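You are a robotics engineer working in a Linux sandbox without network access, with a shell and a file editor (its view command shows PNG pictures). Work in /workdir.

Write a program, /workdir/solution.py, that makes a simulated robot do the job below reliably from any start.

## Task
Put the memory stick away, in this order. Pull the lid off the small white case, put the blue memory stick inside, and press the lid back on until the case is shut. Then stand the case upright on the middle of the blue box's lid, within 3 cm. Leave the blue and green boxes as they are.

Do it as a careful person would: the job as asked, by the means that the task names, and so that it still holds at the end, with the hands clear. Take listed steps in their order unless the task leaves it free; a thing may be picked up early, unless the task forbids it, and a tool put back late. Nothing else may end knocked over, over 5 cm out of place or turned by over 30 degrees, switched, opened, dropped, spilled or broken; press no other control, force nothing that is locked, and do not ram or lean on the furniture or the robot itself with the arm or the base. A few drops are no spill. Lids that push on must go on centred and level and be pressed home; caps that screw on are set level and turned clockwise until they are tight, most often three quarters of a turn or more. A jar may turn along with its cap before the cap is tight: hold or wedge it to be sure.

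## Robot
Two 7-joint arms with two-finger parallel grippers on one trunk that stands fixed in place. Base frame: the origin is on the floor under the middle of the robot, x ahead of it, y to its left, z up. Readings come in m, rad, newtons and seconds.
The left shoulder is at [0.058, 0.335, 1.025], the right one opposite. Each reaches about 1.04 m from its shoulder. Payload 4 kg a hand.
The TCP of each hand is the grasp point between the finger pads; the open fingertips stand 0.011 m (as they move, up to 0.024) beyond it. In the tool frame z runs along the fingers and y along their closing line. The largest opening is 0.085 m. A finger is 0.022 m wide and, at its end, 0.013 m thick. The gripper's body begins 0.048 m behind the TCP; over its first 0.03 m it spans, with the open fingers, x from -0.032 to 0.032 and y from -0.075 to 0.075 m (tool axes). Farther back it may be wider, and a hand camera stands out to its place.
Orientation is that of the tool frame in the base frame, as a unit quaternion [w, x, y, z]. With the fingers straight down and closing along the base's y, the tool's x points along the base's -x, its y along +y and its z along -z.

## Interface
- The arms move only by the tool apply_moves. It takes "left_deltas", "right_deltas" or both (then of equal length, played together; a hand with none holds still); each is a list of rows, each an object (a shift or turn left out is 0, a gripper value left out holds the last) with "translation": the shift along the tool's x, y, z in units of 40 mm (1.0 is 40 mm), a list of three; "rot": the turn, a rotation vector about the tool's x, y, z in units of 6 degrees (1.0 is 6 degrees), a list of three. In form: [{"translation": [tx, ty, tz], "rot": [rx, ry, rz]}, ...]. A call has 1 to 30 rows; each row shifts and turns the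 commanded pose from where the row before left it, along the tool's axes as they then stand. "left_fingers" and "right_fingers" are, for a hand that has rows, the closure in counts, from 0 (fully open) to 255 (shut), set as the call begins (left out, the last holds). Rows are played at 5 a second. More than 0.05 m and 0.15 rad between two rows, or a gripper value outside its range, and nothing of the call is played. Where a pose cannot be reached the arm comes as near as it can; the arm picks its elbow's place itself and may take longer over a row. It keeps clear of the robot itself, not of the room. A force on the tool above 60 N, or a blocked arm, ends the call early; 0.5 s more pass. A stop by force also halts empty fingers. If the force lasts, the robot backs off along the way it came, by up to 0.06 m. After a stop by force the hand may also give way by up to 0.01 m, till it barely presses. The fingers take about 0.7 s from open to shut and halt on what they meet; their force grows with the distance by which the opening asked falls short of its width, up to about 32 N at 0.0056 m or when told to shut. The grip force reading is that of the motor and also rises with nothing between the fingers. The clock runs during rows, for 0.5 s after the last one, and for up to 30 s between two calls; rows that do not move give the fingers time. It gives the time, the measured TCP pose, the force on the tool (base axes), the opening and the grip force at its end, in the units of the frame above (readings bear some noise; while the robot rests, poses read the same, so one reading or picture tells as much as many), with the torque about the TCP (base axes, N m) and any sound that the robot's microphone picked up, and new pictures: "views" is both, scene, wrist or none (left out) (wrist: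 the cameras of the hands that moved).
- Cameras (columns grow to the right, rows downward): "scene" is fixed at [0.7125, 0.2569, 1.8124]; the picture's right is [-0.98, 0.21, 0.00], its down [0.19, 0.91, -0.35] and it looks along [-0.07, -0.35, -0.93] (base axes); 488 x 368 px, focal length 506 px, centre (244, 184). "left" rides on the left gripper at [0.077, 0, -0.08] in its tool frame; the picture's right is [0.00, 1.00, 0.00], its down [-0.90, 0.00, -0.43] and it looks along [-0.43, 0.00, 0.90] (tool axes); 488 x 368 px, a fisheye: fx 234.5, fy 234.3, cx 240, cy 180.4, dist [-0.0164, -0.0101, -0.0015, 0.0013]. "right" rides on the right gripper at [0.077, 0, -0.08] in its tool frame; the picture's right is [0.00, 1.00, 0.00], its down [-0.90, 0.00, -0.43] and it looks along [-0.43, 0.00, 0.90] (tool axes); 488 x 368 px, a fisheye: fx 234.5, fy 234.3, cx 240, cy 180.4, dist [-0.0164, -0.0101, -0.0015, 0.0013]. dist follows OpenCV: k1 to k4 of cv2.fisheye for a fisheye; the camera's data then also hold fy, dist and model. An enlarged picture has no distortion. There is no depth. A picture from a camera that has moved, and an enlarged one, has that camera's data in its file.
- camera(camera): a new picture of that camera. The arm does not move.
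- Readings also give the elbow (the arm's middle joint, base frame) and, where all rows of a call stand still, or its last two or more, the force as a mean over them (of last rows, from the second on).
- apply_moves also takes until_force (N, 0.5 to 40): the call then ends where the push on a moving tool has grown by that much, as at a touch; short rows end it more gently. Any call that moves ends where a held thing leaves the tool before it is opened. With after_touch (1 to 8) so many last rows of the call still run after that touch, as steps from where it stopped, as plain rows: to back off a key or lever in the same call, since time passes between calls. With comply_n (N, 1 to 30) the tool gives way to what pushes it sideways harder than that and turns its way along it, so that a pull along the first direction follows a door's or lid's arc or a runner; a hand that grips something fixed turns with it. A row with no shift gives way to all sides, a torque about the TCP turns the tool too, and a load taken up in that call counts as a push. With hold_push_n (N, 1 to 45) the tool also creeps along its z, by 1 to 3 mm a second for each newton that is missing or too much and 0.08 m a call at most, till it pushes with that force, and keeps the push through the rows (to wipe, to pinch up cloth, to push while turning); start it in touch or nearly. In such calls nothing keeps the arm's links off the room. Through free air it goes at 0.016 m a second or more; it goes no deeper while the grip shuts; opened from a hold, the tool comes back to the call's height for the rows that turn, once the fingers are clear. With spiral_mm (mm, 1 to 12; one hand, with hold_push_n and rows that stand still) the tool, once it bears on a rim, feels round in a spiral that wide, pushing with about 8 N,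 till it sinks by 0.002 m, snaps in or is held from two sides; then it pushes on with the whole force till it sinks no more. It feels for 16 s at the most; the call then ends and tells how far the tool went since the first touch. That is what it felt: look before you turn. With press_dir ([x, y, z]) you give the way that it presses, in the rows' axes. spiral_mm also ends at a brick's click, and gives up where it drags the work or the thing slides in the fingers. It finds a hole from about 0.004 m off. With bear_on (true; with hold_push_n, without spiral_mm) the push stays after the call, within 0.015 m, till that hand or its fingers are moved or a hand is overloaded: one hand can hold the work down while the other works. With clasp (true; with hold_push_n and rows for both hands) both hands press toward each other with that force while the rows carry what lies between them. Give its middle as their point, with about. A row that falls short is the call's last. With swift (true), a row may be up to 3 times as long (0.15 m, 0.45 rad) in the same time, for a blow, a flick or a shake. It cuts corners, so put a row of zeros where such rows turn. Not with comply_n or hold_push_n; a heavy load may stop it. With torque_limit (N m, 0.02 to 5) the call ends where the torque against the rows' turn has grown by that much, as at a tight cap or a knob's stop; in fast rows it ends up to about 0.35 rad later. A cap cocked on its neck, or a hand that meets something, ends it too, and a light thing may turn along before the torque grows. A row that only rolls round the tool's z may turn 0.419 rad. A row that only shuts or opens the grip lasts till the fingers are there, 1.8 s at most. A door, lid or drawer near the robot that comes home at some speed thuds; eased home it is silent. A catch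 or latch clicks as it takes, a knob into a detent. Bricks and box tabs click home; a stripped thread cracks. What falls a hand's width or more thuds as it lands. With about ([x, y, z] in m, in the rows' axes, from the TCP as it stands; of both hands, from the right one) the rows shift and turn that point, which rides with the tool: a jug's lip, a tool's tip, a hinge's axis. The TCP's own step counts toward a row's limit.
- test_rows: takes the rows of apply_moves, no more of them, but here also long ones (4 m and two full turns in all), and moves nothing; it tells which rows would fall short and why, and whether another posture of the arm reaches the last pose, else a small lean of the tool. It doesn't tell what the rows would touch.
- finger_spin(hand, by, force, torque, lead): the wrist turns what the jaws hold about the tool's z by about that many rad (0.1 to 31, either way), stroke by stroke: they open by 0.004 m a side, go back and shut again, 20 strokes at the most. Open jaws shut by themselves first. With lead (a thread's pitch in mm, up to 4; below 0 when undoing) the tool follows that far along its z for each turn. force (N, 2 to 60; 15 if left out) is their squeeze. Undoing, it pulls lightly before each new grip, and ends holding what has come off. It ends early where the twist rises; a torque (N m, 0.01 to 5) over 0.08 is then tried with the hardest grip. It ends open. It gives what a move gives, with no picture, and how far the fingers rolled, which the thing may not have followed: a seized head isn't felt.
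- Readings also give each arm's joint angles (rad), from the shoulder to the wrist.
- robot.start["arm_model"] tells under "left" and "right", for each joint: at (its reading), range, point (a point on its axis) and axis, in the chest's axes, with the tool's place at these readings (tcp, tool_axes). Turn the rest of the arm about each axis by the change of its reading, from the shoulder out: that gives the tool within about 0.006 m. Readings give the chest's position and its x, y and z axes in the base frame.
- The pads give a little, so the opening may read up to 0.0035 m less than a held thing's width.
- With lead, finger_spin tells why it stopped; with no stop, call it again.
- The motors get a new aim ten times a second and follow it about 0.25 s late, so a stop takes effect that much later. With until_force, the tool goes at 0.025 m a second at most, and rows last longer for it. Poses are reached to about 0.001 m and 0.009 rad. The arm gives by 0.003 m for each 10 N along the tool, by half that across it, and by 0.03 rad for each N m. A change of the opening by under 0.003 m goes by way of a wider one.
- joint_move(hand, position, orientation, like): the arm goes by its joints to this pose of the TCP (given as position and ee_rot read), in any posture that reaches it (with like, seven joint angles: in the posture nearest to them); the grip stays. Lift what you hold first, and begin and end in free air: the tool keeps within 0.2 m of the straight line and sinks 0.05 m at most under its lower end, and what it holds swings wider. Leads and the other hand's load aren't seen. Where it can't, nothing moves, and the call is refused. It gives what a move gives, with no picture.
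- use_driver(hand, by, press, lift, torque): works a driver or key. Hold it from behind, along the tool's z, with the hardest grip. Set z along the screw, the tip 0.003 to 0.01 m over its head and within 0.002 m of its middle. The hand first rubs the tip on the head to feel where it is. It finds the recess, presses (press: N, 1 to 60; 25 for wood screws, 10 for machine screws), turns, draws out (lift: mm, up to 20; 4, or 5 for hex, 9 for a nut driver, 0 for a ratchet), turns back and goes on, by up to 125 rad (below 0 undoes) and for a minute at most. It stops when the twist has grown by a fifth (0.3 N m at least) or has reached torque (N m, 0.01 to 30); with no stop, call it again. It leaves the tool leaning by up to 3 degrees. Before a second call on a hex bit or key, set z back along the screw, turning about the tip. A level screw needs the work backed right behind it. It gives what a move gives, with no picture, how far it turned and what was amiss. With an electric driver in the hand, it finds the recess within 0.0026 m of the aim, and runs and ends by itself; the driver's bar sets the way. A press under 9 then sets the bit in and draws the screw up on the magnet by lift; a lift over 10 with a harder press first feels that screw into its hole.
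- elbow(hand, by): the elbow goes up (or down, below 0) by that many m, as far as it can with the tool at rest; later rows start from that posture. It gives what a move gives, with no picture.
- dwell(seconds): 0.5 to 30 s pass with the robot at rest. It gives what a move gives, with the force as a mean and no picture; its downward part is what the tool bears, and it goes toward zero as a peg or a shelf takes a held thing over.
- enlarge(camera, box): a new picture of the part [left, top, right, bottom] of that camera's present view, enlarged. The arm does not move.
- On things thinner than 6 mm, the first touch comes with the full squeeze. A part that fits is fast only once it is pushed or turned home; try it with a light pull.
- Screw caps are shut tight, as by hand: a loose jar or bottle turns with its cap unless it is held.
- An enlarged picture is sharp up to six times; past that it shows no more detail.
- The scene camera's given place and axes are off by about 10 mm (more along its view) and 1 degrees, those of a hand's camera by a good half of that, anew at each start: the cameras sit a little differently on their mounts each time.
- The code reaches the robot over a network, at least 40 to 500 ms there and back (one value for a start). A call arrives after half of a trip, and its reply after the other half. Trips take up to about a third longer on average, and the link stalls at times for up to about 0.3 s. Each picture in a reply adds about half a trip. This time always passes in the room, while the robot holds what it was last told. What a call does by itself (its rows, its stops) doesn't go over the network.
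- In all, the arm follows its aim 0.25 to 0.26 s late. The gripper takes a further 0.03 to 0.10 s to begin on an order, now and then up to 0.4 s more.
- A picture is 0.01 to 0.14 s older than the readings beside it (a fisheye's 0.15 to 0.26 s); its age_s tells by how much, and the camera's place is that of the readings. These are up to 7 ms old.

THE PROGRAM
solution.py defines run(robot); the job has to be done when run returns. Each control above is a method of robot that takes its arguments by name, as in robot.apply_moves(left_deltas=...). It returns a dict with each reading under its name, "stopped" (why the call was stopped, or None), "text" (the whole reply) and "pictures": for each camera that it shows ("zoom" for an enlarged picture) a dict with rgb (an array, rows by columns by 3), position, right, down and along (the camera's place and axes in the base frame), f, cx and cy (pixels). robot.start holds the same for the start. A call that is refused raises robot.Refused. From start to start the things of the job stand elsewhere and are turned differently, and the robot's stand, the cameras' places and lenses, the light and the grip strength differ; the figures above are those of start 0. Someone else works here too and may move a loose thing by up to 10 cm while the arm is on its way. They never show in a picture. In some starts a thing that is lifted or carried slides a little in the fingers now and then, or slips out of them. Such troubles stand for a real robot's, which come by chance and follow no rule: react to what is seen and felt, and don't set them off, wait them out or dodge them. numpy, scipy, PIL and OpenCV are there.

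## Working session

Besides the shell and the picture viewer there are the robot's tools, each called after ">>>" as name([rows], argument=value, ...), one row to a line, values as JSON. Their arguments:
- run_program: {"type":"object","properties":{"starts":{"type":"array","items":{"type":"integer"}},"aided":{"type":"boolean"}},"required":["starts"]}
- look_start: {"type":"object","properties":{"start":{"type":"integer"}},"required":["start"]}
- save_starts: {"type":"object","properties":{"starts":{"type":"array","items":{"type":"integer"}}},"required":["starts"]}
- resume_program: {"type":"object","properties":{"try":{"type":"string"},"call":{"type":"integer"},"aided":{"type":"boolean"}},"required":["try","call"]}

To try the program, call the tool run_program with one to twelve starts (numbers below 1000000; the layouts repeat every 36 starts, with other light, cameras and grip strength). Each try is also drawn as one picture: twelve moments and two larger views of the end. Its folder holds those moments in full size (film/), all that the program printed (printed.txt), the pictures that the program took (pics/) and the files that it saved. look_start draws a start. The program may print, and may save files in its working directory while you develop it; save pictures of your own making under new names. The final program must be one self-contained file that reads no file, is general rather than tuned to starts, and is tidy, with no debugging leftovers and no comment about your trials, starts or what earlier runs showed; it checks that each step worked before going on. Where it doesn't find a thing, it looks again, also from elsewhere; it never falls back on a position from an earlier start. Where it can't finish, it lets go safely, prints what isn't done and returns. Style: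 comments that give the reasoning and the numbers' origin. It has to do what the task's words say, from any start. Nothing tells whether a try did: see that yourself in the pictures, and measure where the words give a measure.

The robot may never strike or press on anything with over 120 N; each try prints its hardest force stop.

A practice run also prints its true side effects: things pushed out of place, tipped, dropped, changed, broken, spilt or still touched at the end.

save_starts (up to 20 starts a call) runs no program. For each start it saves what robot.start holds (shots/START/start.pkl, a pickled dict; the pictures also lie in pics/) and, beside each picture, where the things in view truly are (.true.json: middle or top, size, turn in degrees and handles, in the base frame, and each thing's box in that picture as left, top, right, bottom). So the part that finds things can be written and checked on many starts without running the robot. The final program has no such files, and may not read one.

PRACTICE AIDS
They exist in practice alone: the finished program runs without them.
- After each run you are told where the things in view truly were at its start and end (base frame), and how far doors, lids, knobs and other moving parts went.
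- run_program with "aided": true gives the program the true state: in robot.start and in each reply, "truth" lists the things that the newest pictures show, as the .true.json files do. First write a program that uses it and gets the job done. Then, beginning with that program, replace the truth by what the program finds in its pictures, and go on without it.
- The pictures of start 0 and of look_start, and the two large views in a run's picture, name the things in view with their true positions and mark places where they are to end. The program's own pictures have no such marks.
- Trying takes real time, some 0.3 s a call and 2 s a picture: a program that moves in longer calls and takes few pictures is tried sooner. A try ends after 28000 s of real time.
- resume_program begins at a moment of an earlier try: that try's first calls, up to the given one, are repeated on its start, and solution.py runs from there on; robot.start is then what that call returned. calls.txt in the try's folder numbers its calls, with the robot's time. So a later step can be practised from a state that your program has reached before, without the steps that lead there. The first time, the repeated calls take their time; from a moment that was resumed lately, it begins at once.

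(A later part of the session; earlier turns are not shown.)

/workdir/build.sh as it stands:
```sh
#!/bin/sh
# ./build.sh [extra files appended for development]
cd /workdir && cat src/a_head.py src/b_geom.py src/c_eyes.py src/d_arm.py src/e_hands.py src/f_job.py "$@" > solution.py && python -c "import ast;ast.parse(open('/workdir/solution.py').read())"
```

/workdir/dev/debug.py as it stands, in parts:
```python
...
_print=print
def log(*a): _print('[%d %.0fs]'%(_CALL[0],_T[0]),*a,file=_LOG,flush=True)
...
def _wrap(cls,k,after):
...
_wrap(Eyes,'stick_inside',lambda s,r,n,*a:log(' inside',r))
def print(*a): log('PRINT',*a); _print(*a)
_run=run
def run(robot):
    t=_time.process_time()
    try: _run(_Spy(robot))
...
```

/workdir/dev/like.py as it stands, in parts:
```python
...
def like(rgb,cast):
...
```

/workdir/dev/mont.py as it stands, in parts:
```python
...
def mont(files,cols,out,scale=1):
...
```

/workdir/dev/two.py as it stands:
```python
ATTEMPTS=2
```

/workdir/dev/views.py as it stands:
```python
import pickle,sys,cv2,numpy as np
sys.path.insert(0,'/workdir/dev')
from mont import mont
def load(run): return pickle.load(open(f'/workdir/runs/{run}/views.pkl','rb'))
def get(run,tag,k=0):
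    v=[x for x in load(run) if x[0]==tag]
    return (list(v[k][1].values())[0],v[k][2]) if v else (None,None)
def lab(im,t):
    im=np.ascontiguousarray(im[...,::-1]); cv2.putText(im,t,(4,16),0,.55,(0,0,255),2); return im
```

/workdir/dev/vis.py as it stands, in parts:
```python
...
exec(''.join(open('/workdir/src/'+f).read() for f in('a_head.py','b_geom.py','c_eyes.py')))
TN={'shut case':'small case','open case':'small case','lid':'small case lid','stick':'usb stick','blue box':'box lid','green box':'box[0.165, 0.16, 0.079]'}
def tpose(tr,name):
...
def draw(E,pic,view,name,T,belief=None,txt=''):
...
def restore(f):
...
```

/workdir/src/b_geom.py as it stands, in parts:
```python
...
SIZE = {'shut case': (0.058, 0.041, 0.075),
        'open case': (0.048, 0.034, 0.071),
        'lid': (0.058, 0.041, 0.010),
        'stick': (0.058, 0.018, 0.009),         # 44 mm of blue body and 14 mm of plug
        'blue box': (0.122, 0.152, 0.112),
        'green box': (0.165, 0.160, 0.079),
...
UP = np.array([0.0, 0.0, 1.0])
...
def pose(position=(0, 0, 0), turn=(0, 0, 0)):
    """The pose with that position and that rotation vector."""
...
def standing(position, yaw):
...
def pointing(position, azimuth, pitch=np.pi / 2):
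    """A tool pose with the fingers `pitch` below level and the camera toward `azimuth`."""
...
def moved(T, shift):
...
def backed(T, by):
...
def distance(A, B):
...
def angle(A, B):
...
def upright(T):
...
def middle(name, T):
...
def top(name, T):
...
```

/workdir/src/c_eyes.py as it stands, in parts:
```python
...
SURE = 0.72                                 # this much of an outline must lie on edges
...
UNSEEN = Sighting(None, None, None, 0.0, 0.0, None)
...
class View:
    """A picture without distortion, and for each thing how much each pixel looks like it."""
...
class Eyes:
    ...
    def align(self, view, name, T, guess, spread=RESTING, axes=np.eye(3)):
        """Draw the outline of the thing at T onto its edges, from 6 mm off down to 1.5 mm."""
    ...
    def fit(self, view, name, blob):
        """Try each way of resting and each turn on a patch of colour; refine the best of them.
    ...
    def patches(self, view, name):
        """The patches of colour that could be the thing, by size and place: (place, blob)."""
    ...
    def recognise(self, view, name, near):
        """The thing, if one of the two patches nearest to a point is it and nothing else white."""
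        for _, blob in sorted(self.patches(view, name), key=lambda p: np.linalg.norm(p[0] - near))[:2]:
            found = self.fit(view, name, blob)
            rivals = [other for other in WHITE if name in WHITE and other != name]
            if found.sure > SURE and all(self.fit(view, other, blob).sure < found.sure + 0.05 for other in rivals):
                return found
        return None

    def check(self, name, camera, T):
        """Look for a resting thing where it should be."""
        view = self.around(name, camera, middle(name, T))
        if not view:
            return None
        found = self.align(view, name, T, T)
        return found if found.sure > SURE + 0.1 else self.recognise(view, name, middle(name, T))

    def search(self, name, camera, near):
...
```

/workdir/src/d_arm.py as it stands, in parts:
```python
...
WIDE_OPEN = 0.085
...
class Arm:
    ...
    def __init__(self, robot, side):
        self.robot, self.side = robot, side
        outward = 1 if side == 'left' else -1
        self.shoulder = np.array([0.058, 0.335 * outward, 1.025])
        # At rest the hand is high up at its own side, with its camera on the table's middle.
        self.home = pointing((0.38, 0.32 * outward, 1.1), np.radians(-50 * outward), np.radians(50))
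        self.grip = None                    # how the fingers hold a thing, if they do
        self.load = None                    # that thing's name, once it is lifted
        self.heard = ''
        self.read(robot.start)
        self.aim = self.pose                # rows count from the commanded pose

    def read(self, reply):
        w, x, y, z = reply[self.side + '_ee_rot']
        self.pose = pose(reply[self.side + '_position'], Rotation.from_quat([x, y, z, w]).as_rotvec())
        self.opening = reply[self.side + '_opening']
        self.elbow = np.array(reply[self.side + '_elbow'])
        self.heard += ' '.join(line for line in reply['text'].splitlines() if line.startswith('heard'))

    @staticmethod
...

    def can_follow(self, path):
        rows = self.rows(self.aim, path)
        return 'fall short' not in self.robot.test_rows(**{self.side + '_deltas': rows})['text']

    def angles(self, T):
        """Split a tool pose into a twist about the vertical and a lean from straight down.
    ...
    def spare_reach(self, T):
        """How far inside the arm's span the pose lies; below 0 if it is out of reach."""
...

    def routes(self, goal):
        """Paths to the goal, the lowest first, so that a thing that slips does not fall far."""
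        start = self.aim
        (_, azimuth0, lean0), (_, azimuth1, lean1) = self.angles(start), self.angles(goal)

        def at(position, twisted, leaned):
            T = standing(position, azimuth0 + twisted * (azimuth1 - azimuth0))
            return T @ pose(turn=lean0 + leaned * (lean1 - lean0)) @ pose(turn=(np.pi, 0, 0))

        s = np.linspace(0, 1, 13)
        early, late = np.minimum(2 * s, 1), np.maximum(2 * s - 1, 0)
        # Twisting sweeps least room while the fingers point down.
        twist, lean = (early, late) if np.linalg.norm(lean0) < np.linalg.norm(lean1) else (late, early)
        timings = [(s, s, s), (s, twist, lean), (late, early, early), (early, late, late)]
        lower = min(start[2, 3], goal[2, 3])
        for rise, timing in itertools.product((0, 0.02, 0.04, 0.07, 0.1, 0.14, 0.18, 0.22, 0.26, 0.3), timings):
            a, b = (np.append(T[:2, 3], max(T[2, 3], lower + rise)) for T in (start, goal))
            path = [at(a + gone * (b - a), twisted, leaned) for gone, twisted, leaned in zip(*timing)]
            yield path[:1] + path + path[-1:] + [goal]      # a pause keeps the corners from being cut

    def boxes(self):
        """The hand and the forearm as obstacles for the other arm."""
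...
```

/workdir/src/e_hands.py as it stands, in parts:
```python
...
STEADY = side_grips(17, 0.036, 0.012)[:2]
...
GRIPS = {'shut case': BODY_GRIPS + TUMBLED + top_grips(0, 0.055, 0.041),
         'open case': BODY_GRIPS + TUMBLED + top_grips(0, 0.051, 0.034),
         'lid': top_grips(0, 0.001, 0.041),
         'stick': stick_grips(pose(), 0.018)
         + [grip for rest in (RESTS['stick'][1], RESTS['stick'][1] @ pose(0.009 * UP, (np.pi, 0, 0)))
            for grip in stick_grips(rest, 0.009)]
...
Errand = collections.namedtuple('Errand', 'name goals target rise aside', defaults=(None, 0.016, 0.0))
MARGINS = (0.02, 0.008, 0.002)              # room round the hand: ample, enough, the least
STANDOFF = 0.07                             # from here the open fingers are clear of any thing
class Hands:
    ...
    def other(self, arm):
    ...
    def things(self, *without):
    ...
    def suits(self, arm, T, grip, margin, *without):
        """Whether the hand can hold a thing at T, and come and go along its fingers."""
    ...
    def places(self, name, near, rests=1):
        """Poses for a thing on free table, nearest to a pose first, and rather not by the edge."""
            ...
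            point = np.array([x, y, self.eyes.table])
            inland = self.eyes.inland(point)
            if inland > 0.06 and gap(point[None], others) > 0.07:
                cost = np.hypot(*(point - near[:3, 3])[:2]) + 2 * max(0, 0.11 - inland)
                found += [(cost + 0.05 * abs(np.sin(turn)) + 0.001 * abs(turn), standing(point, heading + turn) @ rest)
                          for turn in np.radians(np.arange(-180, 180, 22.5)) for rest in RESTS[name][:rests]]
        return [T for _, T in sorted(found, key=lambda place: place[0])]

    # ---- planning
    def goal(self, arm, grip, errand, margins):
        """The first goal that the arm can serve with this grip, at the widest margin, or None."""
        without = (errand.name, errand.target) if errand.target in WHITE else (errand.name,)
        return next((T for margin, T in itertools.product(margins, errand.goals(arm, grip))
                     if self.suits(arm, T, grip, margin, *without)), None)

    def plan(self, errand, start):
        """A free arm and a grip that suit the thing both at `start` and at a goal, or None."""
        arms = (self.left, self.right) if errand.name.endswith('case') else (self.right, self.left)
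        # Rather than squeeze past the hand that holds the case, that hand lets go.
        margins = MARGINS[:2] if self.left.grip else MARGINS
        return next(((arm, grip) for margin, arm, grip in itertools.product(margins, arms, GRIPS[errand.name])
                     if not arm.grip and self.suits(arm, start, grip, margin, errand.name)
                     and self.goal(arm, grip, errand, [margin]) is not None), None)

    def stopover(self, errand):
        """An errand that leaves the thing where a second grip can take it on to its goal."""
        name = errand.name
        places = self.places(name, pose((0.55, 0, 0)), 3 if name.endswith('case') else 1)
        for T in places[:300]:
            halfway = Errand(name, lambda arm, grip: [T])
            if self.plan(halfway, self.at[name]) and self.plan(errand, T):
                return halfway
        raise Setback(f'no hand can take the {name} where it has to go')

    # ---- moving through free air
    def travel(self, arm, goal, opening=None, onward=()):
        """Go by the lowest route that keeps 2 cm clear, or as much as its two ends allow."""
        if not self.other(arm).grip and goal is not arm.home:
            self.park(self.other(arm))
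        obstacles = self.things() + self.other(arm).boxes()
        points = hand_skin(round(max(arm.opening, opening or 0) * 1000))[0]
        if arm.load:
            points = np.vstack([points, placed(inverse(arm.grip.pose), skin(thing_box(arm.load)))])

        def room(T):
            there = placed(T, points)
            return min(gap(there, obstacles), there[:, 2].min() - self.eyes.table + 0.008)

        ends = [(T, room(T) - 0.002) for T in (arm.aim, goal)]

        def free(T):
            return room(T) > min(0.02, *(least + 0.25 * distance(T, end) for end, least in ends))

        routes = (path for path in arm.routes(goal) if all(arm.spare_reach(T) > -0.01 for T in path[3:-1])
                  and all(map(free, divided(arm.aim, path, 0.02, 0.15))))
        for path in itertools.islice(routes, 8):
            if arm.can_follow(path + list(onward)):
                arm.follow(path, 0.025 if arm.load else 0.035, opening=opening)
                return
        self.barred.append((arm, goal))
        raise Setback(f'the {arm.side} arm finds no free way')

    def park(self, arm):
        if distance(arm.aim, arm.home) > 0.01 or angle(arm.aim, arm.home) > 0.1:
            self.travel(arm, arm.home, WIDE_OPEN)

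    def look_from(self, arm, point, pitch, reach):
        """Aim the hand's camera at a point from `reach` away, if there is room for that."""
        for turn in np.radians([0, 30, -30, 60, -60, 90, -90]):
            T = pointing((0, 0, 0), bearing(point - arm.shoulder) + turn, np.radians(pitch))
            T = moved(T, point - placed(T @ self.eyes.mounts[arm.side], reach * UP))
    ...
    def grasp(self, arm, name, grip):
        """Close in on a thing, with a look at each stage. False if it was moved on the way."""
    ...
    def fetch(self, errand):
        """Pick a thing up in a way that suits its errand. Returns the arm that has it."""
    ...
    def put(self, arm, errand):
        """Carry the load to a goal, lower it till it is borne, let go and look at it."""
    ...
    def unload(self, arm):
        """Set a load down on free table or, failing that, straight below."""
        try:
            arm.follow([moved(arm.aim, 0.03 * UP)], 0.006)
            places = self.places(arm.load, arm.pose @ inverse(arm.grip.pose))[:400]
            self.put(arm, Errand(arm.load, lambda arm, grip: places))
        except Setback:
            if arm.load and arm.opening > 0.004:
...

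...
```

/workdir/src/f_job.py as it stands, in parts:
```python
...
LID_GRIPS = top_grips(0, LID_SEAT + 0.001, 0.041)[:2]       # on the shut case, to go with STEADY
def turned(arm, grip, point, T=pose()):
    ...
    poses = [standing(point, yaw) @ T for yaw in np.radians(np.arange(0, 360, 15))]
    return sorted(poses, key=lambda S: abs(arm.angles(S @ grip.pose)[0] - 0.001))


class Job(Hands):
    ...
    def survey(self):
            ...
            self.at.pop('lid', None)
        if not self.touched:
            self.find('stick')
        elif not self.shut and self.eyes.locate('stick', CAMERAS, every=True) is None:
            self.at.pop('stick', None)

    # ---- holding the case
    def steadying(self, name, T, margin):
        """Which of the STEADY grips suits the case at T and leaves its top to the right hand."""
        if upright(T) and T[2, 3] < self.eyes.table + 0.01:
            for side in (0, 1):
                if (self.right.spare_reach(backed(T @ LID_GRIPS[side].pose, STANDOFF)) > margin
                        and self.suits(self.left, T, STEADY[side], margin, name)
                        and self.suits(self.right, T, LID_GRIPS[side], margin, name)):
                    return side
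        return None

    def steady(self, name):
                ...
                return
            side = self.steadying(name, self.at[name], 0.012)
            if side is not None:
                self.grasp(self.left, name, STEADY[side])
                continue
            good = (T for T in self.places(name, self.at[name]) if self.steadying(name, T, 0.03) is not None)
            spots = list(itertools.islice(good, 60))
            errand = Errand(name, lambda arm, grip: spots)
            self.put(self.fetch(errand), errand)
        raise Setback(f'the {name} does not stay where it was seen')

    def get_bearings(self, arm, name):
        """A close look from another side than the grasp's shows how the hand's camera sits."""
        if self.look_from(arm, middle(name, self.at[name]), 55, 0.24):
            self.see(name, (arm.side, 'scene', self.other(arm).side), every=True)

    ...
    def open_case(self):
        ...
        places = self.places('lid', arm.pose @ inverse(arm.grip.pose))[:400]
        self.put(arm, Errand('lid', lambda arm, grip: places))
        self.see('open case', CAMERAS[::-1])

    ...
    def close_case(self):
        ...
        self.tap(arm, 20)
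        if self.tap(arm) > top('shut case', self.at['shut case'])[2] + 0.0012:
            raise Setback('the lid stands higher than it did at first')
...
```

View /workdir/dev/m1.png

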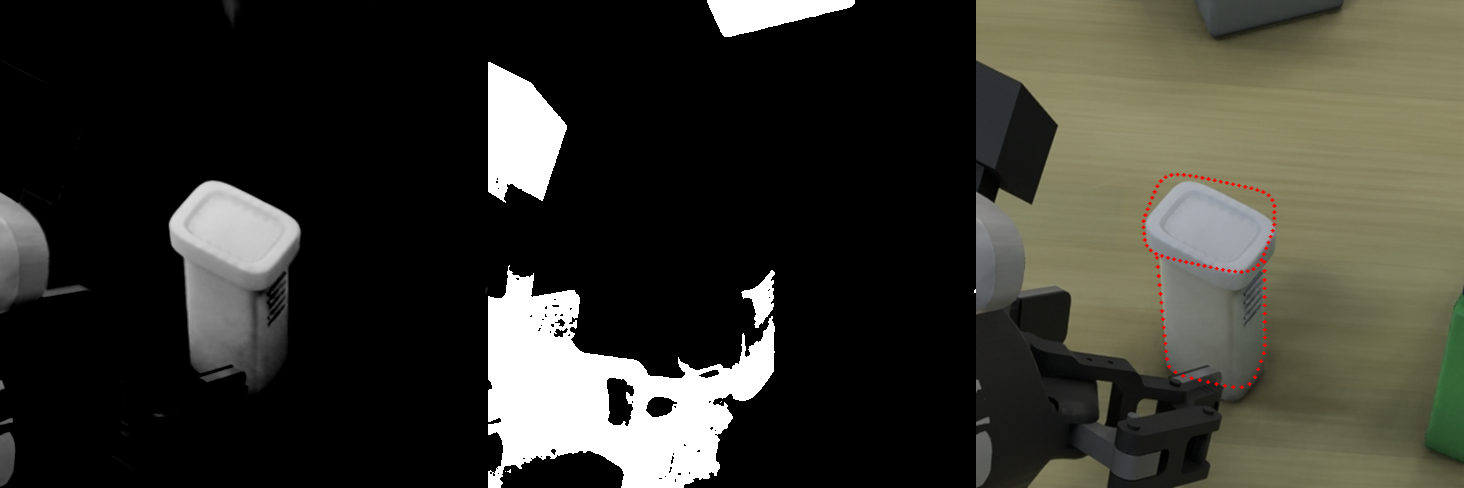

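```bash
cd /workdir/dev && python - <<'EOF'
from vis import *
import json
ims=[]
for f in sorted(glob.glob('/workdir/runs/016_start35/pics/04[0-4]_zoom.png')):
    j=json.load(open(f.replace('.png','.json')))
    E,v,pic=restore('016_start35/v028.pkl'); cast=pickle.load(open('/workdir/runs/016_start35/v028.pkl','rb'))[2]
    pic=dict(j); pic['rgb']=cv2.imread(f)[...,::-1]
    v=View(pic,'left',cast); T=standing((.6755,.051,E.table),np.radians(107)); s=E.align(v,'shut case',T,T); print(f,s.sure,s.pose[:3,3])
    ims+=[cv2.cvtColor(np.uint8(255*v.like['lid']),8),cv2.cvtColor(np.uint8(255*v.like['cover']),8),draw(E,pic,v,'shut case',s.pose)]
mont(ims[-3:],3,'m1.png',1)
EOF
```

```text
/workdir/runs/016_start35/pics/040_zoom.png 0.9857142857142858 [0.67555853 0.05092392 0.78603345]
/workdir/runs/016_start35/pics/043_zoom.png 0.7205882352941176 [0.67489039 0.05084691 0.78603345]
```

View /workdir/dev/m1.png

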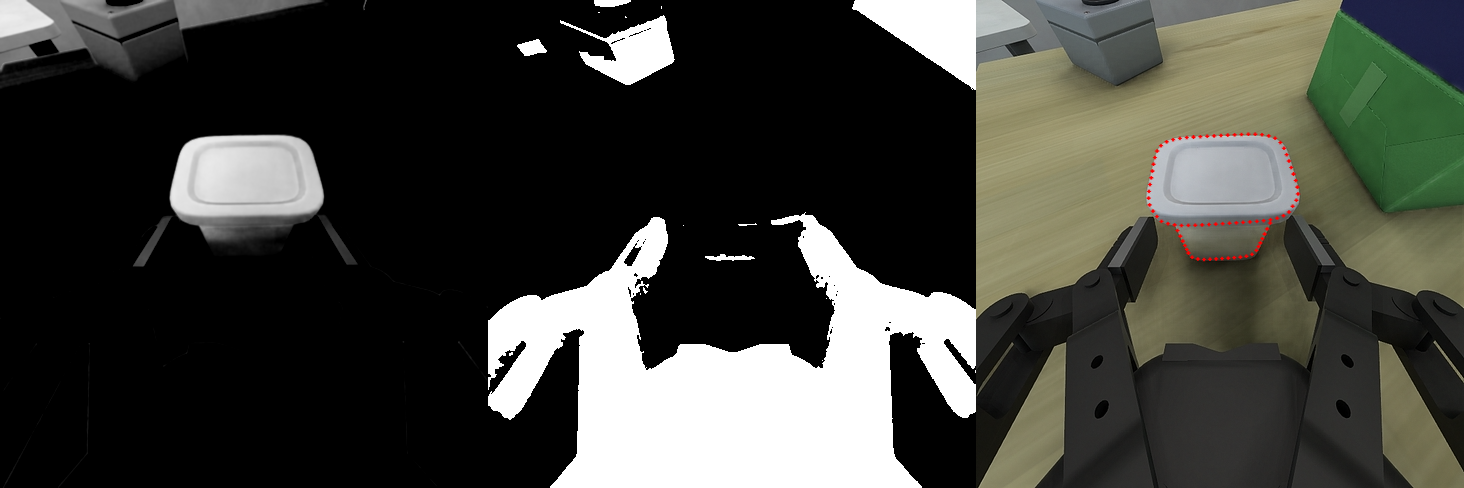

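```bash
cd /workdir && cat > dev/ed.py <<'EOF'
def edit(f,*pairs):
    f='/workdir/'+f; s=open(f).read()
    for a,b in zip(pairs[::2],pairs[1::2]):
        assert s.count(a)==1,(f,s.count(a),a)
        s=s.replace(a,b)
    open(f,'w').write(s)
EOF
cd dev && python - <<'EOF'
from ed import edit
edit('src/c_eyes.py',
"""        return found if found.sure > SURE + 0.1 else self.recognise(view, name, middle(name, T))
""","""        # In a hand's shadow the edges are faint; fewer will do to confirm that nothing changed.
        unchanged = distance(found.pose, T) < 0.003 and angle(found.pose, T) < 0.05
        if found.sure > (SURE - 0.1 if unchanged else SURE + 0.1):
            return found
        return self.recognise(view, name, middle(name, T))
""",
"""        for _, blob in sorted(self.patches(view, name), key=lambda p: np.linalg.norm(p[0] - near))[:2]:
            found = self.fit(view, name, blob)
""","""        for place, blob in sorted(self.patches(view, name), key=lambda p: np.linalg.norm(p[0] - near))[:2]:
            found = self.fit(view, name, blob) if np.linalg.norm(place - near) < 0.12 else UNSEEN
""")
edit('src/d_arm.py',
"""        self.home = pointing((0.38, 0.32 * outward, 1.1), np.radians(-50 * outward), np.radians(50))
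""","""        # Any nearer, the elbow would stand right over the shoulder, where joints 1 and 3 spin.
        self.home = pointing((0.56, 0.34 * outward, 1.15), np.radians(-50 * outward), np.radians(45))
        self.home_joints = None
""",
"""        self.elbow = np.array(reply[self.side + '_elbow'])
""","""        self.elbow = np.array(reply[self.side + '_elbow'])
        self.joints = np.array(reply[self.side + '_joint angles'])
""",
"    def can_follow(self, path):",'''    def raise_elbow(self):
        """The elbow drifts from move to move, and the range of the hand's twist with it."""
        self.read(self.robot.elbow(hand=self.side, by=0.4))

    def wound_up(self):
        """Whether the shoulder or the wrist has gone through its straight posture and turned over."""
        return self.joints[1] < 0 or abs(self.joints[4]) > np.radians(110)

    def unwind(self):
        """Go home by the joints, into the posture that the arm first had there."""
        x, y, z, w = Rotation.from_matrix(self.home[:3, :3]).as_quat()
        self.read(self.robot.joint_move(hand=self.side, position=self.home[:3, 3].tolist(),
                                        orientation=[w, x, y, z], like=self.home_joints.tolist()))
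        self.aim = self.home

    def can_follow(self, path):''')
edit('src/e_hands.py',
"""        obstacles = self.things() + self.other(arm).boxes()
""","""        if distance(arm.aim, goal) > 0.1 or angle(arm.aim, goal) > 0.5:
            if arm.wound_up() and not arm.grip and goal is not arm.home:
                self.park(arm)
            arm.raise_elbow()
        obstacles = self.things() + self.other(arm).boxes()
""",
"""            self.travel(arm, arm.home, WIDE_OPEN)
""","""            self.travel(arm, arm.home, WIDE_OPEN)
            if arm.home_joints is None:
                arm.home_joints = arm.joints
            elif arm.wound_up():
                arm.unwind()
""",
"""        return next(((arm, grip) for margin, arm, grip in itertools.product(margins, arms, GRIPS[errand.name])
                     if not arm.grip and self.suits(arm, start, grip, margin, errand.name)
                     and self.goal(arm, grip, errand, [margin]) is not None), None)
""","""        for margin, arm in itertools.product(margins, [arm for arm in arms if not arm.grip]):
            plans = []
            for rank, grip in enumerate(GRIPS[errand.name]):
                if len(plans) < 2 and self.suits(arm, start, grip, margin, errand.name):
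                    goal = self.goal(arm, grip, errand, [margin])
                    if goal is not None:
                        # Of the two best grips, the second wins if it saves much twisting.
                        twist = arm.angles(goal @ grip.pose)[0] - arm.angles(start @ grip.pose)[0]
                        plans.append((rank + 0.5 * abs(twist), rank, grip))
            if plans:
                return arm, min(plans)[2]
        return None
""")
edit('src/f_job.py',
"""        if not self.touched:
            self.get_bearings(self.left, 'shut case')
""","""        if not self.touched:
            self.park(self.left)
            self.get_bearings(self.left, 'shut case')
""")
edit('dev/debug.py',"_print(*a)\n_run=run","""_print(*a)
_wrap(Arm,'raise_elbow',lambda s,r,n:log(' elbow',s.side,np.round((s.pose-s.aim)[:3,3]*1000,1),_Q[s.side],np.round(s.elbow,2)))
_wrap(Arm,'unwind',lambda s,r,n:log(' UNWIND',s.side,np.round((s.pose-s.aim)[:3,3]*1000,1),_Q[s.side]))
_run=run""")
EOF
cd ..; ./build.sh dev/two.py dev/debug.py
```

```text
(no output)
```

>>> run_program(starts=[6,35,12], aided=true)

```text
start 6: the program ran to its end; ended at 339 s after 220 calls; force stops 0; side effects: none; picture: runs/017_start6/film.png
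truly, at the start (base frame, m): small case middle [0.64, 0.156, 0.82], turned 107.0 degrees; usb stick middle [0.54, -0.107, 0.789], turned 120.0 degrees; box lid middle [0.789, 0.022, 0.963], turned 113.0 degrees; small case lid middle [0.64, 0.156, 0.855], turned 107.0 degrees
truly, at the end (base frame, m): small case middle [0.79, 0.02, 1.011], turned 150.0 degrees; usb stick middle [0.792, 0.019, 1.009], turned -25.0 degrees; box lid middle [0.789, 0.022, 0.963], turned 112.0 degrees; stop button middle [0.839, 0.355, 0.884], slid to 0.0 (shut 0.0, open 0.006); small case lid middle [0.79, 0.02, 1.046], turned 150.0 degrees; stop button box middle [0.852, 0.389, 0.827], turned 69.0 degrees
truly, parts that move: stop button slides from 0 (shut) to 6 (open) mm: 0 at the start, 0 to 0 on the way, 0 at the end
Done: the stick is in the shut case, which stands on the blue box.
337 s, cpu 27

start 35: the program ran to its end; ended at 683 s after 393 calls; force stops 0; side effects: none; picture: runs/017_start35/film.png
truly, at the start (base frame, m): small case middle [0.675, 0.05, 0.82], turned 107.0 degrees; usb stick middle [0.575, 0.152, 0.789], turned -3.0 degrees; box lid middle [0.824, -0.084, 0.963], turned 112.0 degrees; small case lid middle [0.675, 0.05, 0.855], turned 107.0 degrees
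truly, at the end (base frame, m): small case middle [0.614, -0.047, 0.82], turned 129.0 degrees; usb stick middle [0.615, -0.046, 0.818], turned -46.0 degrees; box lid middle [0.824, -0.084, 0.963], turned 112.0 degrees; small case lid middle [0.614, -0.047, 0.855], turned 129.0 degrees; stop button middle [0.875, 0.249, 0.884], slid to 0.0 (shut 0.0, open 0.006); box middle [0.824, -0.084, 0.912], turned 112.0 degrees
truly, parts that move: stop button slides from 0 (shut) to 6 (open) mm: 0 at the start, 0 to 0 on the way, 0 at the end
Setback: the lid stands higher than it did at first.
Setback: the lid stands higher than it did at first.
Not done: shut the case, stand the case on the blue box.
683 s, cpu 51

start 12: the program ran to its end; ended at 334 s after 245 calls; force stops 0; side effects: none; picture: runs/017_start12/film.png
truly, at the start (base frame, m): small case middle [0.675, 0.121, 0.82], turned 107.0 degrees; usb stick middle [0.638, 0.021, 0.789], turned -66.0 degrees; box lid middle [0.824, -0.014, 0.963], turned 112.0 degrees; small case lid middle [0.675, 0.121, 0.855], turned 107.0 degrees
truly, at the end (base frame, m): small case middle [0.825, -0.011, 1.011], turned 150.0 degrees; usb stick middle [0.82, -0.007, 1.009], turned -57.0 degrees; box lid middle [0.824, -0.014, 0.963], turned 113.0 degrees; stop button middle [0.875, 0.32, 0.884], slid to 0.0 (shut 0.0, open 0.006); small case lid middle [0.825, -0.011, 1.046], turned 150.0 degrees
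truly, parts that move: stop button slides from 0 (shut) to 6 (open) mm: 0 at the start, 0 to 0 on the way, 0 at the end
Done: the stick is in the shut case, which stands on the blue box.
333 s, cpu 32
```

```bash
cd /workdir && grep -v "check\|search\|MERGE\|glimpse" runs/017_start35/log.txt | sed '/PRINT Setback/q' | cut -c1-175; grep "felt\|tap\|heard" runs/017_start12/log.txt
```

```text
[0 0s] survey ====================
[21 0s] open_case ====================
[22 15s]  elbow left [-0.1 -0.1  0. ] [-15, 13, -45, 80, 9, 91, 151] [0.14 0.36 1.44]
[24 22s]  travel left [0.56 0.34 1.15] az -50 pitch 45 err [ 0.2 -0.7  0.6] tw -51 [-43, 14, -21, 89, -41, 68, 85] [0.13 0.4  1.43]
[25 24s]  elbow right [0. 0. 0.] [34, 7, -2, 72, 0, 101, 145] [ 0.11 -0.3   1.44]
[27 31s]  travel right [ 0.56 -0.34  1.15] az 50 pitch 45 err [-1.   0.2  0.4] tw 51 [-5, 13, 28, 90, -52, 77, 94] [ 0.16 -0.35  1.43]
[28 32s]  elbow left [ 0.2 -0.8  0.6] [-43, 14, -21, 89, -41, 68, 85] [0.13 0.4  1.43]
[30 37s]  travel left [0.627 0.073 0.944] az -25 pitch 55 err [ 0.8 -0.2  0.1] tw -0 [28, 28, 6, 101, -13, 16, 12] [0.24 0.24 1.4 ]
[33 37s] grasp left shut case grip [3] [0.66  0.046 0.813] az 17 pitch 30
[34 42s]  elbow left [ 0.8 -0.2 -0. ] [28, 28, 6, 101, -13, 16, 12] [0.24 0.24 1.4 ]
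[36 47s]  travel left [0.602 0.029 0.848] az 17 pitch 30 err [ 0.6 -1.1 -0.7] tw 46 [93, 80, 76, 102, -51, 17, -36] [ 0.04 -0.08  1.1 ]
[55 64s]  grasped True 0.0479 [0.6 0.9 0.2]
[58 76s]  elbow left [ 1.6  0.2 -0.8] [72, 63, 42, 97, 73, 21, -142] [ 0.18 -0.03  1.21]
[60 81s]  travel left [ 0.596 -0.063  0.828] az 39 pitch 26 err [1.1 0.3 0.9] tw 75 [70, 73, 25, 55, 41, 72, -119] [ 0.2  -0.05  1.14]
[61 81s]  carried shut case [ 0.596 -0.063  0.812] az 39 pitch 27
[63 87s]  felt 2.5 [ 0.5953 -0.0628  0.8149] vs goal [-0.3  0.3  2.8]
[66 90s] grasp left shut case grip [] [ 0.605 -0.038  0.819] az -51 pitch 17
[67 93s]  elbow left [ 0.9 -0.3 -0.1] [74, 72, 23, 51, 40, 80, -117] [ 0.18 -0.05  1.15]
[69 103s]  travel left [0.563 0.014 0.839] az -51 pitch 17 err [ 0.7  0.5 -0.2] tw -18 [53, 74, 52, 128, 25, -104, -41] [0.31 0.01 1.13]
[80 115s]  grasped True 0.0340 [-1.2  0.1  0.8]
[81 117s]  elbow right [-1.   0.4  0.5] [-5, 13, 27, 90, -52, 77, 94] [ 0.16 -0.35  1.43]
[83 122s]  travel right [ 0.581 -0.097  0.95 ] az 57 pitch 55 err [-2.4 -0.3  1. ] tw 33 [21, 27, 14, 103, -55, 39, 88] [ 0.24 -0.27  1.4 ]
[87 126s]  elbow right [-2.4 -0.3  0.9] [21, 27, 14, 103, -55, 39, 88] [ 0.24 -0.27  1.4 ]
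[89 133s]  travel right [ 0.612 -0.05   0.943] az -50 pitch 90 err [-0.8  0.2  0.6] tw -78 [48, 55, 58, 55, -43, 89, -54] [ 0.3  -0.08  1.26]
[95 144s]  felt 2.5 [ 0.6119 -0.0494  0.884 ] vs goal [16.3 13.7 71.9]
[96 146s]  tap 0.8602 table 0.7870
[96 146s] grasp right shut case grip [] [ 0.612 -0.05   0.871] az -50 pitch 90
[98 152s]  travel right [ 0.612 -0.05   0.941] az -50 pitch 90 err [ 0.2 -1.7 -1. ] tw -78 [46, 53, 50, 55, -38, 86, -57] [ 0.3  -0.09  1.27]
[109 164s]  grasped True 0.0410 [-0.2  0.2 -0.1]
[110 168s] ['heard: pop']
[112 171s]  elbow right [1.2 0.1 0.1] [33, 50, 15, 58, -12, 73, -70] [ 0.33 -0.16  1.3 ]
[114 178s]  travel right [ 0.61  -0.15   0.824] az -50 pitch 90 err [ 1.6  0.2 -0.7] tw -69 [25, 49, 14, 74, -12, 58, -60] [ 0.35 -0.2   1.3 ]
[115 178s]  carried lid [ 0.61  -0.15   0.808] az -50 pitch 90
[117 184s]  felt 2.5 [ 0.6094 -0.1517  0.8075] vs goal [-0.6 -1.4 -0.6]
[121 187s] fill_case ====================
[125 194s] grasp right stick grip [2] [0.545 0.153 0.813] az 177 pitch 70
[126 196s]  elbow left [1.5 0.1 0.3] [25, 57, 14, 127, 36, -82, -7] [0.38 0.19 1.25]
[128 204s]  travel left [0.56 0.34 1.15] az -50 pitch 45 err [-0.3 -2.9  1.9] tw -51 [2, 13, 36, 90, 126, -78, -86] [0.16 0.33 1.43]
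[129 216s]  UNWIND left [-0.2  0.4  0. ] [-40, 14, -17, 89, -42, 69, 86]
[130 217s]  elbow right [-0.2  0.1  0.7] [25, 44, 14, 71, -11, 66, -61] [ 0.33 -0.21  1.32]
[133 228s]  travel right [0.521 0.154 0.878] az 177 pitch 70 err [-0.8 -1.3  1. ] tw 131 [43, 52, -24, 65, 41, 62, 102] [ 0.3  -0.11  1.29]
[142 239s]  grasped True 0.0179 [0.4 0.5 0. ]
[145 243s]  elbow right [0.  0.3 0.3] [44, 56, -17, 63, 38, 56, 104] [ 0.31 -0.09  1.26]
[148 258s]  travel right [ 0.589 -0.049  0.926] az 0 pitch 20 err [-0.4  0.2  0.4] tw -28 [31, 46, -27, 121, -55, -76, 25] [ 0.32 -0.18  1.32]
[150 258s]  carried stick [ 0.589 -0.05   0.877] az 0 pitch 22
[154 269s] grasp left open case grip [] [ 0.605 -0.041  0.82 ] az -51 pitch 17
[155 271s]  elbow right [ 0.2 -0.2 -1.2] [46, 43, -16, 127, -63, -72, 16] [ 0.26 -0.13  1.33]
[157 280s]  travel right [ 0.56 -0.34  1.15] az 50 pitch 45 err [ 0.6 -0.5 -2.6] tw 51 [99, -35, 91, 92, 1, 56, 52] [ 0.11 -0.56  1.37]
[158 285s]  UNWIND right [ 0.3 -0.4 -0.1] [-6, 13, 27, 90, -52, 76, 93]
[159 286s]  elbow left [0.  0.1 0.1] [-42, 14, -20, 89, -41, 68, 86] [0.13 0.4  1.43]
[161 294s]  travel left [0.563 0.011 0.84 ] az -51 pitch 17 err [ 1.2  0.1 -1.6] tw -18 [24, 59, 11, 127, -146, 83, 175] [0.4  0.19 1.24]
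[172 306s]  grasped True 0.0340 [-0.3  0.3  0.2]
[172 306s] look_inside ====================
[173 308s]  elbow right [0.2 0.  0.2] [-6, 13, 26, 90, -52, 76, 93] [ 0.16 -0.35  1.43]
[175 313s]  travel right [ 0.61  -0.082  0.94 ] az 87 pitch 65 err [-0.3  0.   1.4] tw 63 [20, 40, 15, 74, -38, 66, 94] [ 0.31 -0.24  1.34]
[177 313s]  inside True
[177 313s] close_case ====================
[182 313s] grasp right lid grip [1] [ 0.609 -0.153  0.808] az -49 pitch 90
[183 318s]  elbow right [-0.2 -0.1  1.2] [20, 40, 15, 74, -38, 66, 94] [ 0.31 -0.24  1.34]
[185 326s]  travel right [ 0.609 -0.153  0.878] az -49 pitch 90 err [-0.7 -0.   0.7] tw -67 [44, 53, 55, 73, -43, 75, -38] [ 0.31 -0.1   1.27]
[196 338s]  grasped True 0.0414 [ 0.3 -0.1 -0.2]
[199 344s]  elbow right [-0.6  0.5 -0.5] [24, 48, 12, 75, -11, 58, -61] [ 0.35 -0.21  1.3 ]
[201 350s]  travel right [ 0.565 -0.088  0.891] az -51 pitch 90 err [ 0.7  0.4 -0.8] tw -77 [32, 42, 13, 75, -10, 64, -69] [ 0.3  -0.19  1.34]
[203 350s]  carried lid [ 0.611 -0.047  0.871] az -51 pitch 90
[207 359s]  felt 3 [ 0.6112 -0.0474  0.879 ] vs goal [-0.  -0.2  7.7]
[211 367s]  travel right [ 0.564 -0.085  0.891] az -51 pitch 90 err [-0.3  0.7  0.2] tw -78 [33, 42, 13, 75, -10, 65, -70] [ 0.3  -0.18  1.34]
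[213 367s]  carried lid [ 0.611 -0.047  0.871] az -51 pitch 90
[217 376s]  felt 3 [ 0.612  -0.0477  0.8793] vs goal [ 0.5 -0.4  8. ]
[221 383s]  travel right [ 0.565 -0.086  0.893] az -51 pitch 89 err [-0.7  0.7 -0.4] tw -77 [33, 41, 13, 75, -9, 64, -70] [ 0.3  -0.18  1.34]
[223 383s]  carried lid [ 0.611 -0.048  0.873] az -51 pitch 89
[227 392s]  felt 3 [ 0.6094 -0.0454  0.8788] vs goal [-1.5  2.5  5.3]
[231 400s]  travel right [ 0.564 -0.085  0.893] az -51 pitch 89 err [ 0.8 -1.3  0.1] tw -77 [33, 41, 13, 75, -9, 64, -70] [ 0.3  -0.18  1.34]
[233 400s]  carried lid [ 0.611 -0.048  0.873] az -51 pitch 89
[237 409s]  felt 3 [ 0.6127 -0.0497  0.8793] vs goal [ 1.6 -1.8  5.8]
[241 416s]  travel right [ 0.564 -0.085  0.893] az -51 pitch 89 err [-0.8  0.6 -0.2] tw -77 [33, 41, 13, 76, -9, 64, -71] [ 0.29 -0.18  1.34]
[243 416s]  carried lid [ 0.611 -0.048  0.873] az -51 pitch 89
[247 426s]  felt 3 [ 0.61   -0.0488  0.875 ] vs goal [-1.  -1.   1.5]
[248 430s] ['heard: snap']
[249 431s]  felt 13 [ 0.6101 -0.0486  0.8735] vs goal [-0.9 -0.8  0. ]
[255 443s]  felt 2.5 [ 0.6119 -0.0476  0.884 ] vs goal [ 0.9  0.2 10.5]
[257 448s]  felt 20 [ 0.6124 -0.0475  0.8839] vs goal [ 1.4  0.3 10.4]
[258 450s]  tap 0.8602 table 0.7854
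[261 457s]  felt 2.5 [ 0.6124 -0.0485  0.884 ] vs goal [ 1.4 -0.7 10.5]
[262 459s]  tap 0.8602 table 0.7854
[262 459s] PRINT Setback: the lid stands higher than it did at first.
[58 62s]  felt 2.5 [0.5299 0.1181 0.8126] vs goal [-0.7  0.2  4.6]
[81 92s]  felt 2.5 [0.5319 0.1157 0.8089] vs goal [0.1 0.5 0.7]
[112 132s]  felt 2.5 [0.5356 0.0991 0.8838] vs goal [  3.8 -16.1  75.6]
[113 134s]  tap 0.8600 table 0.7842
[127 151s] ['heard: pop']
[134 165s]  felt 2.5 [0.5598 0.002  0.8075] vs goal [-0.   1.4 -0.4]
[198 256s]  felt 3 [0.5353 0.1008 0.8747] vs goal [-0.2  0.9  0.8]
[199 259s] ['heard: snap']
[200 260s]  felt 13 [0.5358 0.1003 0.8733] vs goal [ 0.3  0.4 -0.6]
[206 270s]  felt 2.5 [0.5353 0.0995 0.8841] vs goal [-0.2 -0.4 10.2]
[208 275s]  felt 20 [0.5359 0.099  0.8839] vs goal [ 0.4 -0.9 10. ]
[209 277s]  tap 0.8603 table 0.7849
[212 282s]  felt 2.5 [0.5372 0.1002 0.8839] vs goal [ 1.7  0.3 10. ]
[213 284s]  tap 0.8601 table 0.7849
[231 321s]  felt 2.5 [ 0.8142 -0.0052  1.0085] vs goal [ 2.5  0.7 -1. ]
```

```bash
cd /workdir/dev && python - <<'EOF'
from ed import edit
s=open('/workdir/src/e_hands.py').read()
a=s.index("    def plan(self"); b=s.index("    def stopover")
s=s[:a]+'''    def plan(self, errand, start):
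        """A free arm and a grip that suit the thing both at `start` and at a goal, or None.

        The cost weighs room, the grip's rank and the arm's ease. The left hand is the case's.
        """
        usual = self.left if errand.name.endswith('case') else self.right
        # Rather than squeeze past the hand that holds the case, that hand lets go.
        margins = list(zip(MARGINS, (0, 1, 4)))[:2 if self.left.grip else 3]
        options = [(squeeze + rank // 2 * 0.5 + 0.5 * (arm is not usual) + arm.strain(start @ grip.pose), arm, grip, margin)
                   for arm in (self.left, self.right) if not arm.grip
                   for rank, grip in enumerate(GRIPS[errand.name]) for margin, squeeze in margins]
        least, best = np.inf, None
        for cost, arm, grip, margin in sorted(options, key=lambda option: option[0]):
            if cost < least and self.suits(arm, start, grip, margin, errand.name):
                goal = self.goal(arm, grip, errand, [margin])
                if goal is not None:
                    twist = arm.angles(goal @ grip.pose)[0] - arm.angles(start @ grip.pose)[0]
                    cost += arm.strain(goal @ grip.pose) + 0.2 * abs(twist)
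                    if cost < least:
                        least, best = cost, (arm, grip)
        return best

'''+s[b:]
open('/workdir/src/e_hands.py','w').write(s)
edit('src/e_hands.py',
"    # ---- planning\n",'''    def to_table(self, name, places):
        """An errand to one of these places. They follow what is learnt of the table's height."""
        table = self.eyes.table
        return Errand(name, lambda arm, grip: [moved(T, (self.eyes.table - table) * UP) for T in places])

    # ---- planning
''',
"halfway = Errand(name, lambda arm, grip: [T])","halfway = self.to_table(name, [T])",
"self.put(arm, Errand(arm.load, lambda arm, grip: places))","self.put(arm, self.to_table(arm.load, places))",
"            arm.raise_elbow()\n","""            if arm.aim[2, 2] < -0.8:        # with level fingers a low elbow is the better posture
                arm.raise_elbow()
""")
edit('src/d_arm.py',
"""        outward = 1 if side == 'left' else -1
        self.shoulder = np.array([0.058, 0.335 * outward, 1.025])""","""        self.inward = -1 if side == 'left' else 1       # the sense of y, and of a turn, toward the other arm
        self.shoulder = np.array([0.058, -0.335 * self.inward, 1.025])""",
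"(0.56, 0.34 * outward, 1.15), np.radians(-50 * outward)","(0.56, -0.34 * self.inward, 1.15), np.radians(50 * self.inward)",
"    def routes(self, goal):",'''    def strain(self, T):
        """Level fingers come easily only if they point inward; else the elbow has to cross over."""
        return 1.5 * np.hypot(*T[:2, 2]) * max(0, 0.3 - self.inward * self.angles(T)[0])

    def routes(self, goal):''')
edit('src/f_job.py',
"""the least twist of the wrist first.\"\"\"""","""first where the fingers point a little inward.\"\"\"""",
"abs(arm.angles(S @ grip.pose)[0] - 0.001)","abs(arm.angles(S @ grip.pose)[0] - 0.6 * arm.inward)",
'''    def steadying(self, name, T, margin):
        """Which of the STEADY grips suits the case at T and leaves its top to the right hand."""
        if upright(T) and T[2, 3] < self.eyes.table + 0.01:
            for side in (0, 1):
                if (self.right.spare_reach(backed(T @ LID_GRIPS[side].pose, STANDOFF)) > margin
                        and self.suits(self.left, T, STEADY[side], margin, name)
                        and self.suits(self.right, T, LID_GRIPS[side], margin, name)):
                    return side
        return None
''','''    def steadying(self, name, T, margin, play):
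        """The STEADY grip that suits the case at T and leaves its top to the right hand, or None.

        The left arm is at ease with its fingers 0.9 rad inward, give or take the `play`.
        """
        if upright(T) and T[2, 3] < self.eyes.table + 0.01:
            for grip, lid_grip in zip(STEADY, LID_GRIPS):
                if (abs(self.left.angles(T @ grip.pose)[0] + 0.9) < play
                        and self.right.spare_reach(backed(T @ lid_grip.pose, STANDOFF)) > margin
                        and self.suits(self.left, T, grip, margin, name)
                        and self.suits(self.right, T, lid_grip, margin, name)):
                    return grip
        return None
''',
'''            side = self.steadying(name, self.at[name], 0.012)
            if side is not None:
                self.grasp(self.left, name, STEADY[side])
                continue
            good = (T for T in self.places(name, self.at[name]) if self.steadying(name, T, 0.03) is not None)
            spots = list(itertools.islice(good, 60))
            errand = Errand(name, lambda arm, grip: spots)
            self.put(self.fetch(errand), errand)
''','''            grip = self.steadying(name, self.at[name], 0.012, 0.55)
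            if grip:
                self.grasp(self.left, name, grip)
            else:
                spots = (T for T in self.places(name, self.at[name]) if self.steadying(name, T, 0.03, 0.3))
                errand = self.to_table(name, list(itertools.islice(spots, 60)))
                self.put(self.fetch(errand), errand)
''',
"self.put(arm, Errand('lid', lambda arm, grip: places))","self.put(arm, self.to_table('lid', places))",
"top('shut case', self.at['shut case'])[2] + 0.0012","self.eyes.table + SIZE['shut case'][2] + 0.0012",
"middle(name, self.at[name]), 55, 0.24","middle(name, self.at[name]), 60, 0.24")
EOF
cd ..; echo "ATTEMPTS=4" > dev/two.py; ./build.sh dev/two.py dev/debug.py
```

```text
(no output)
```

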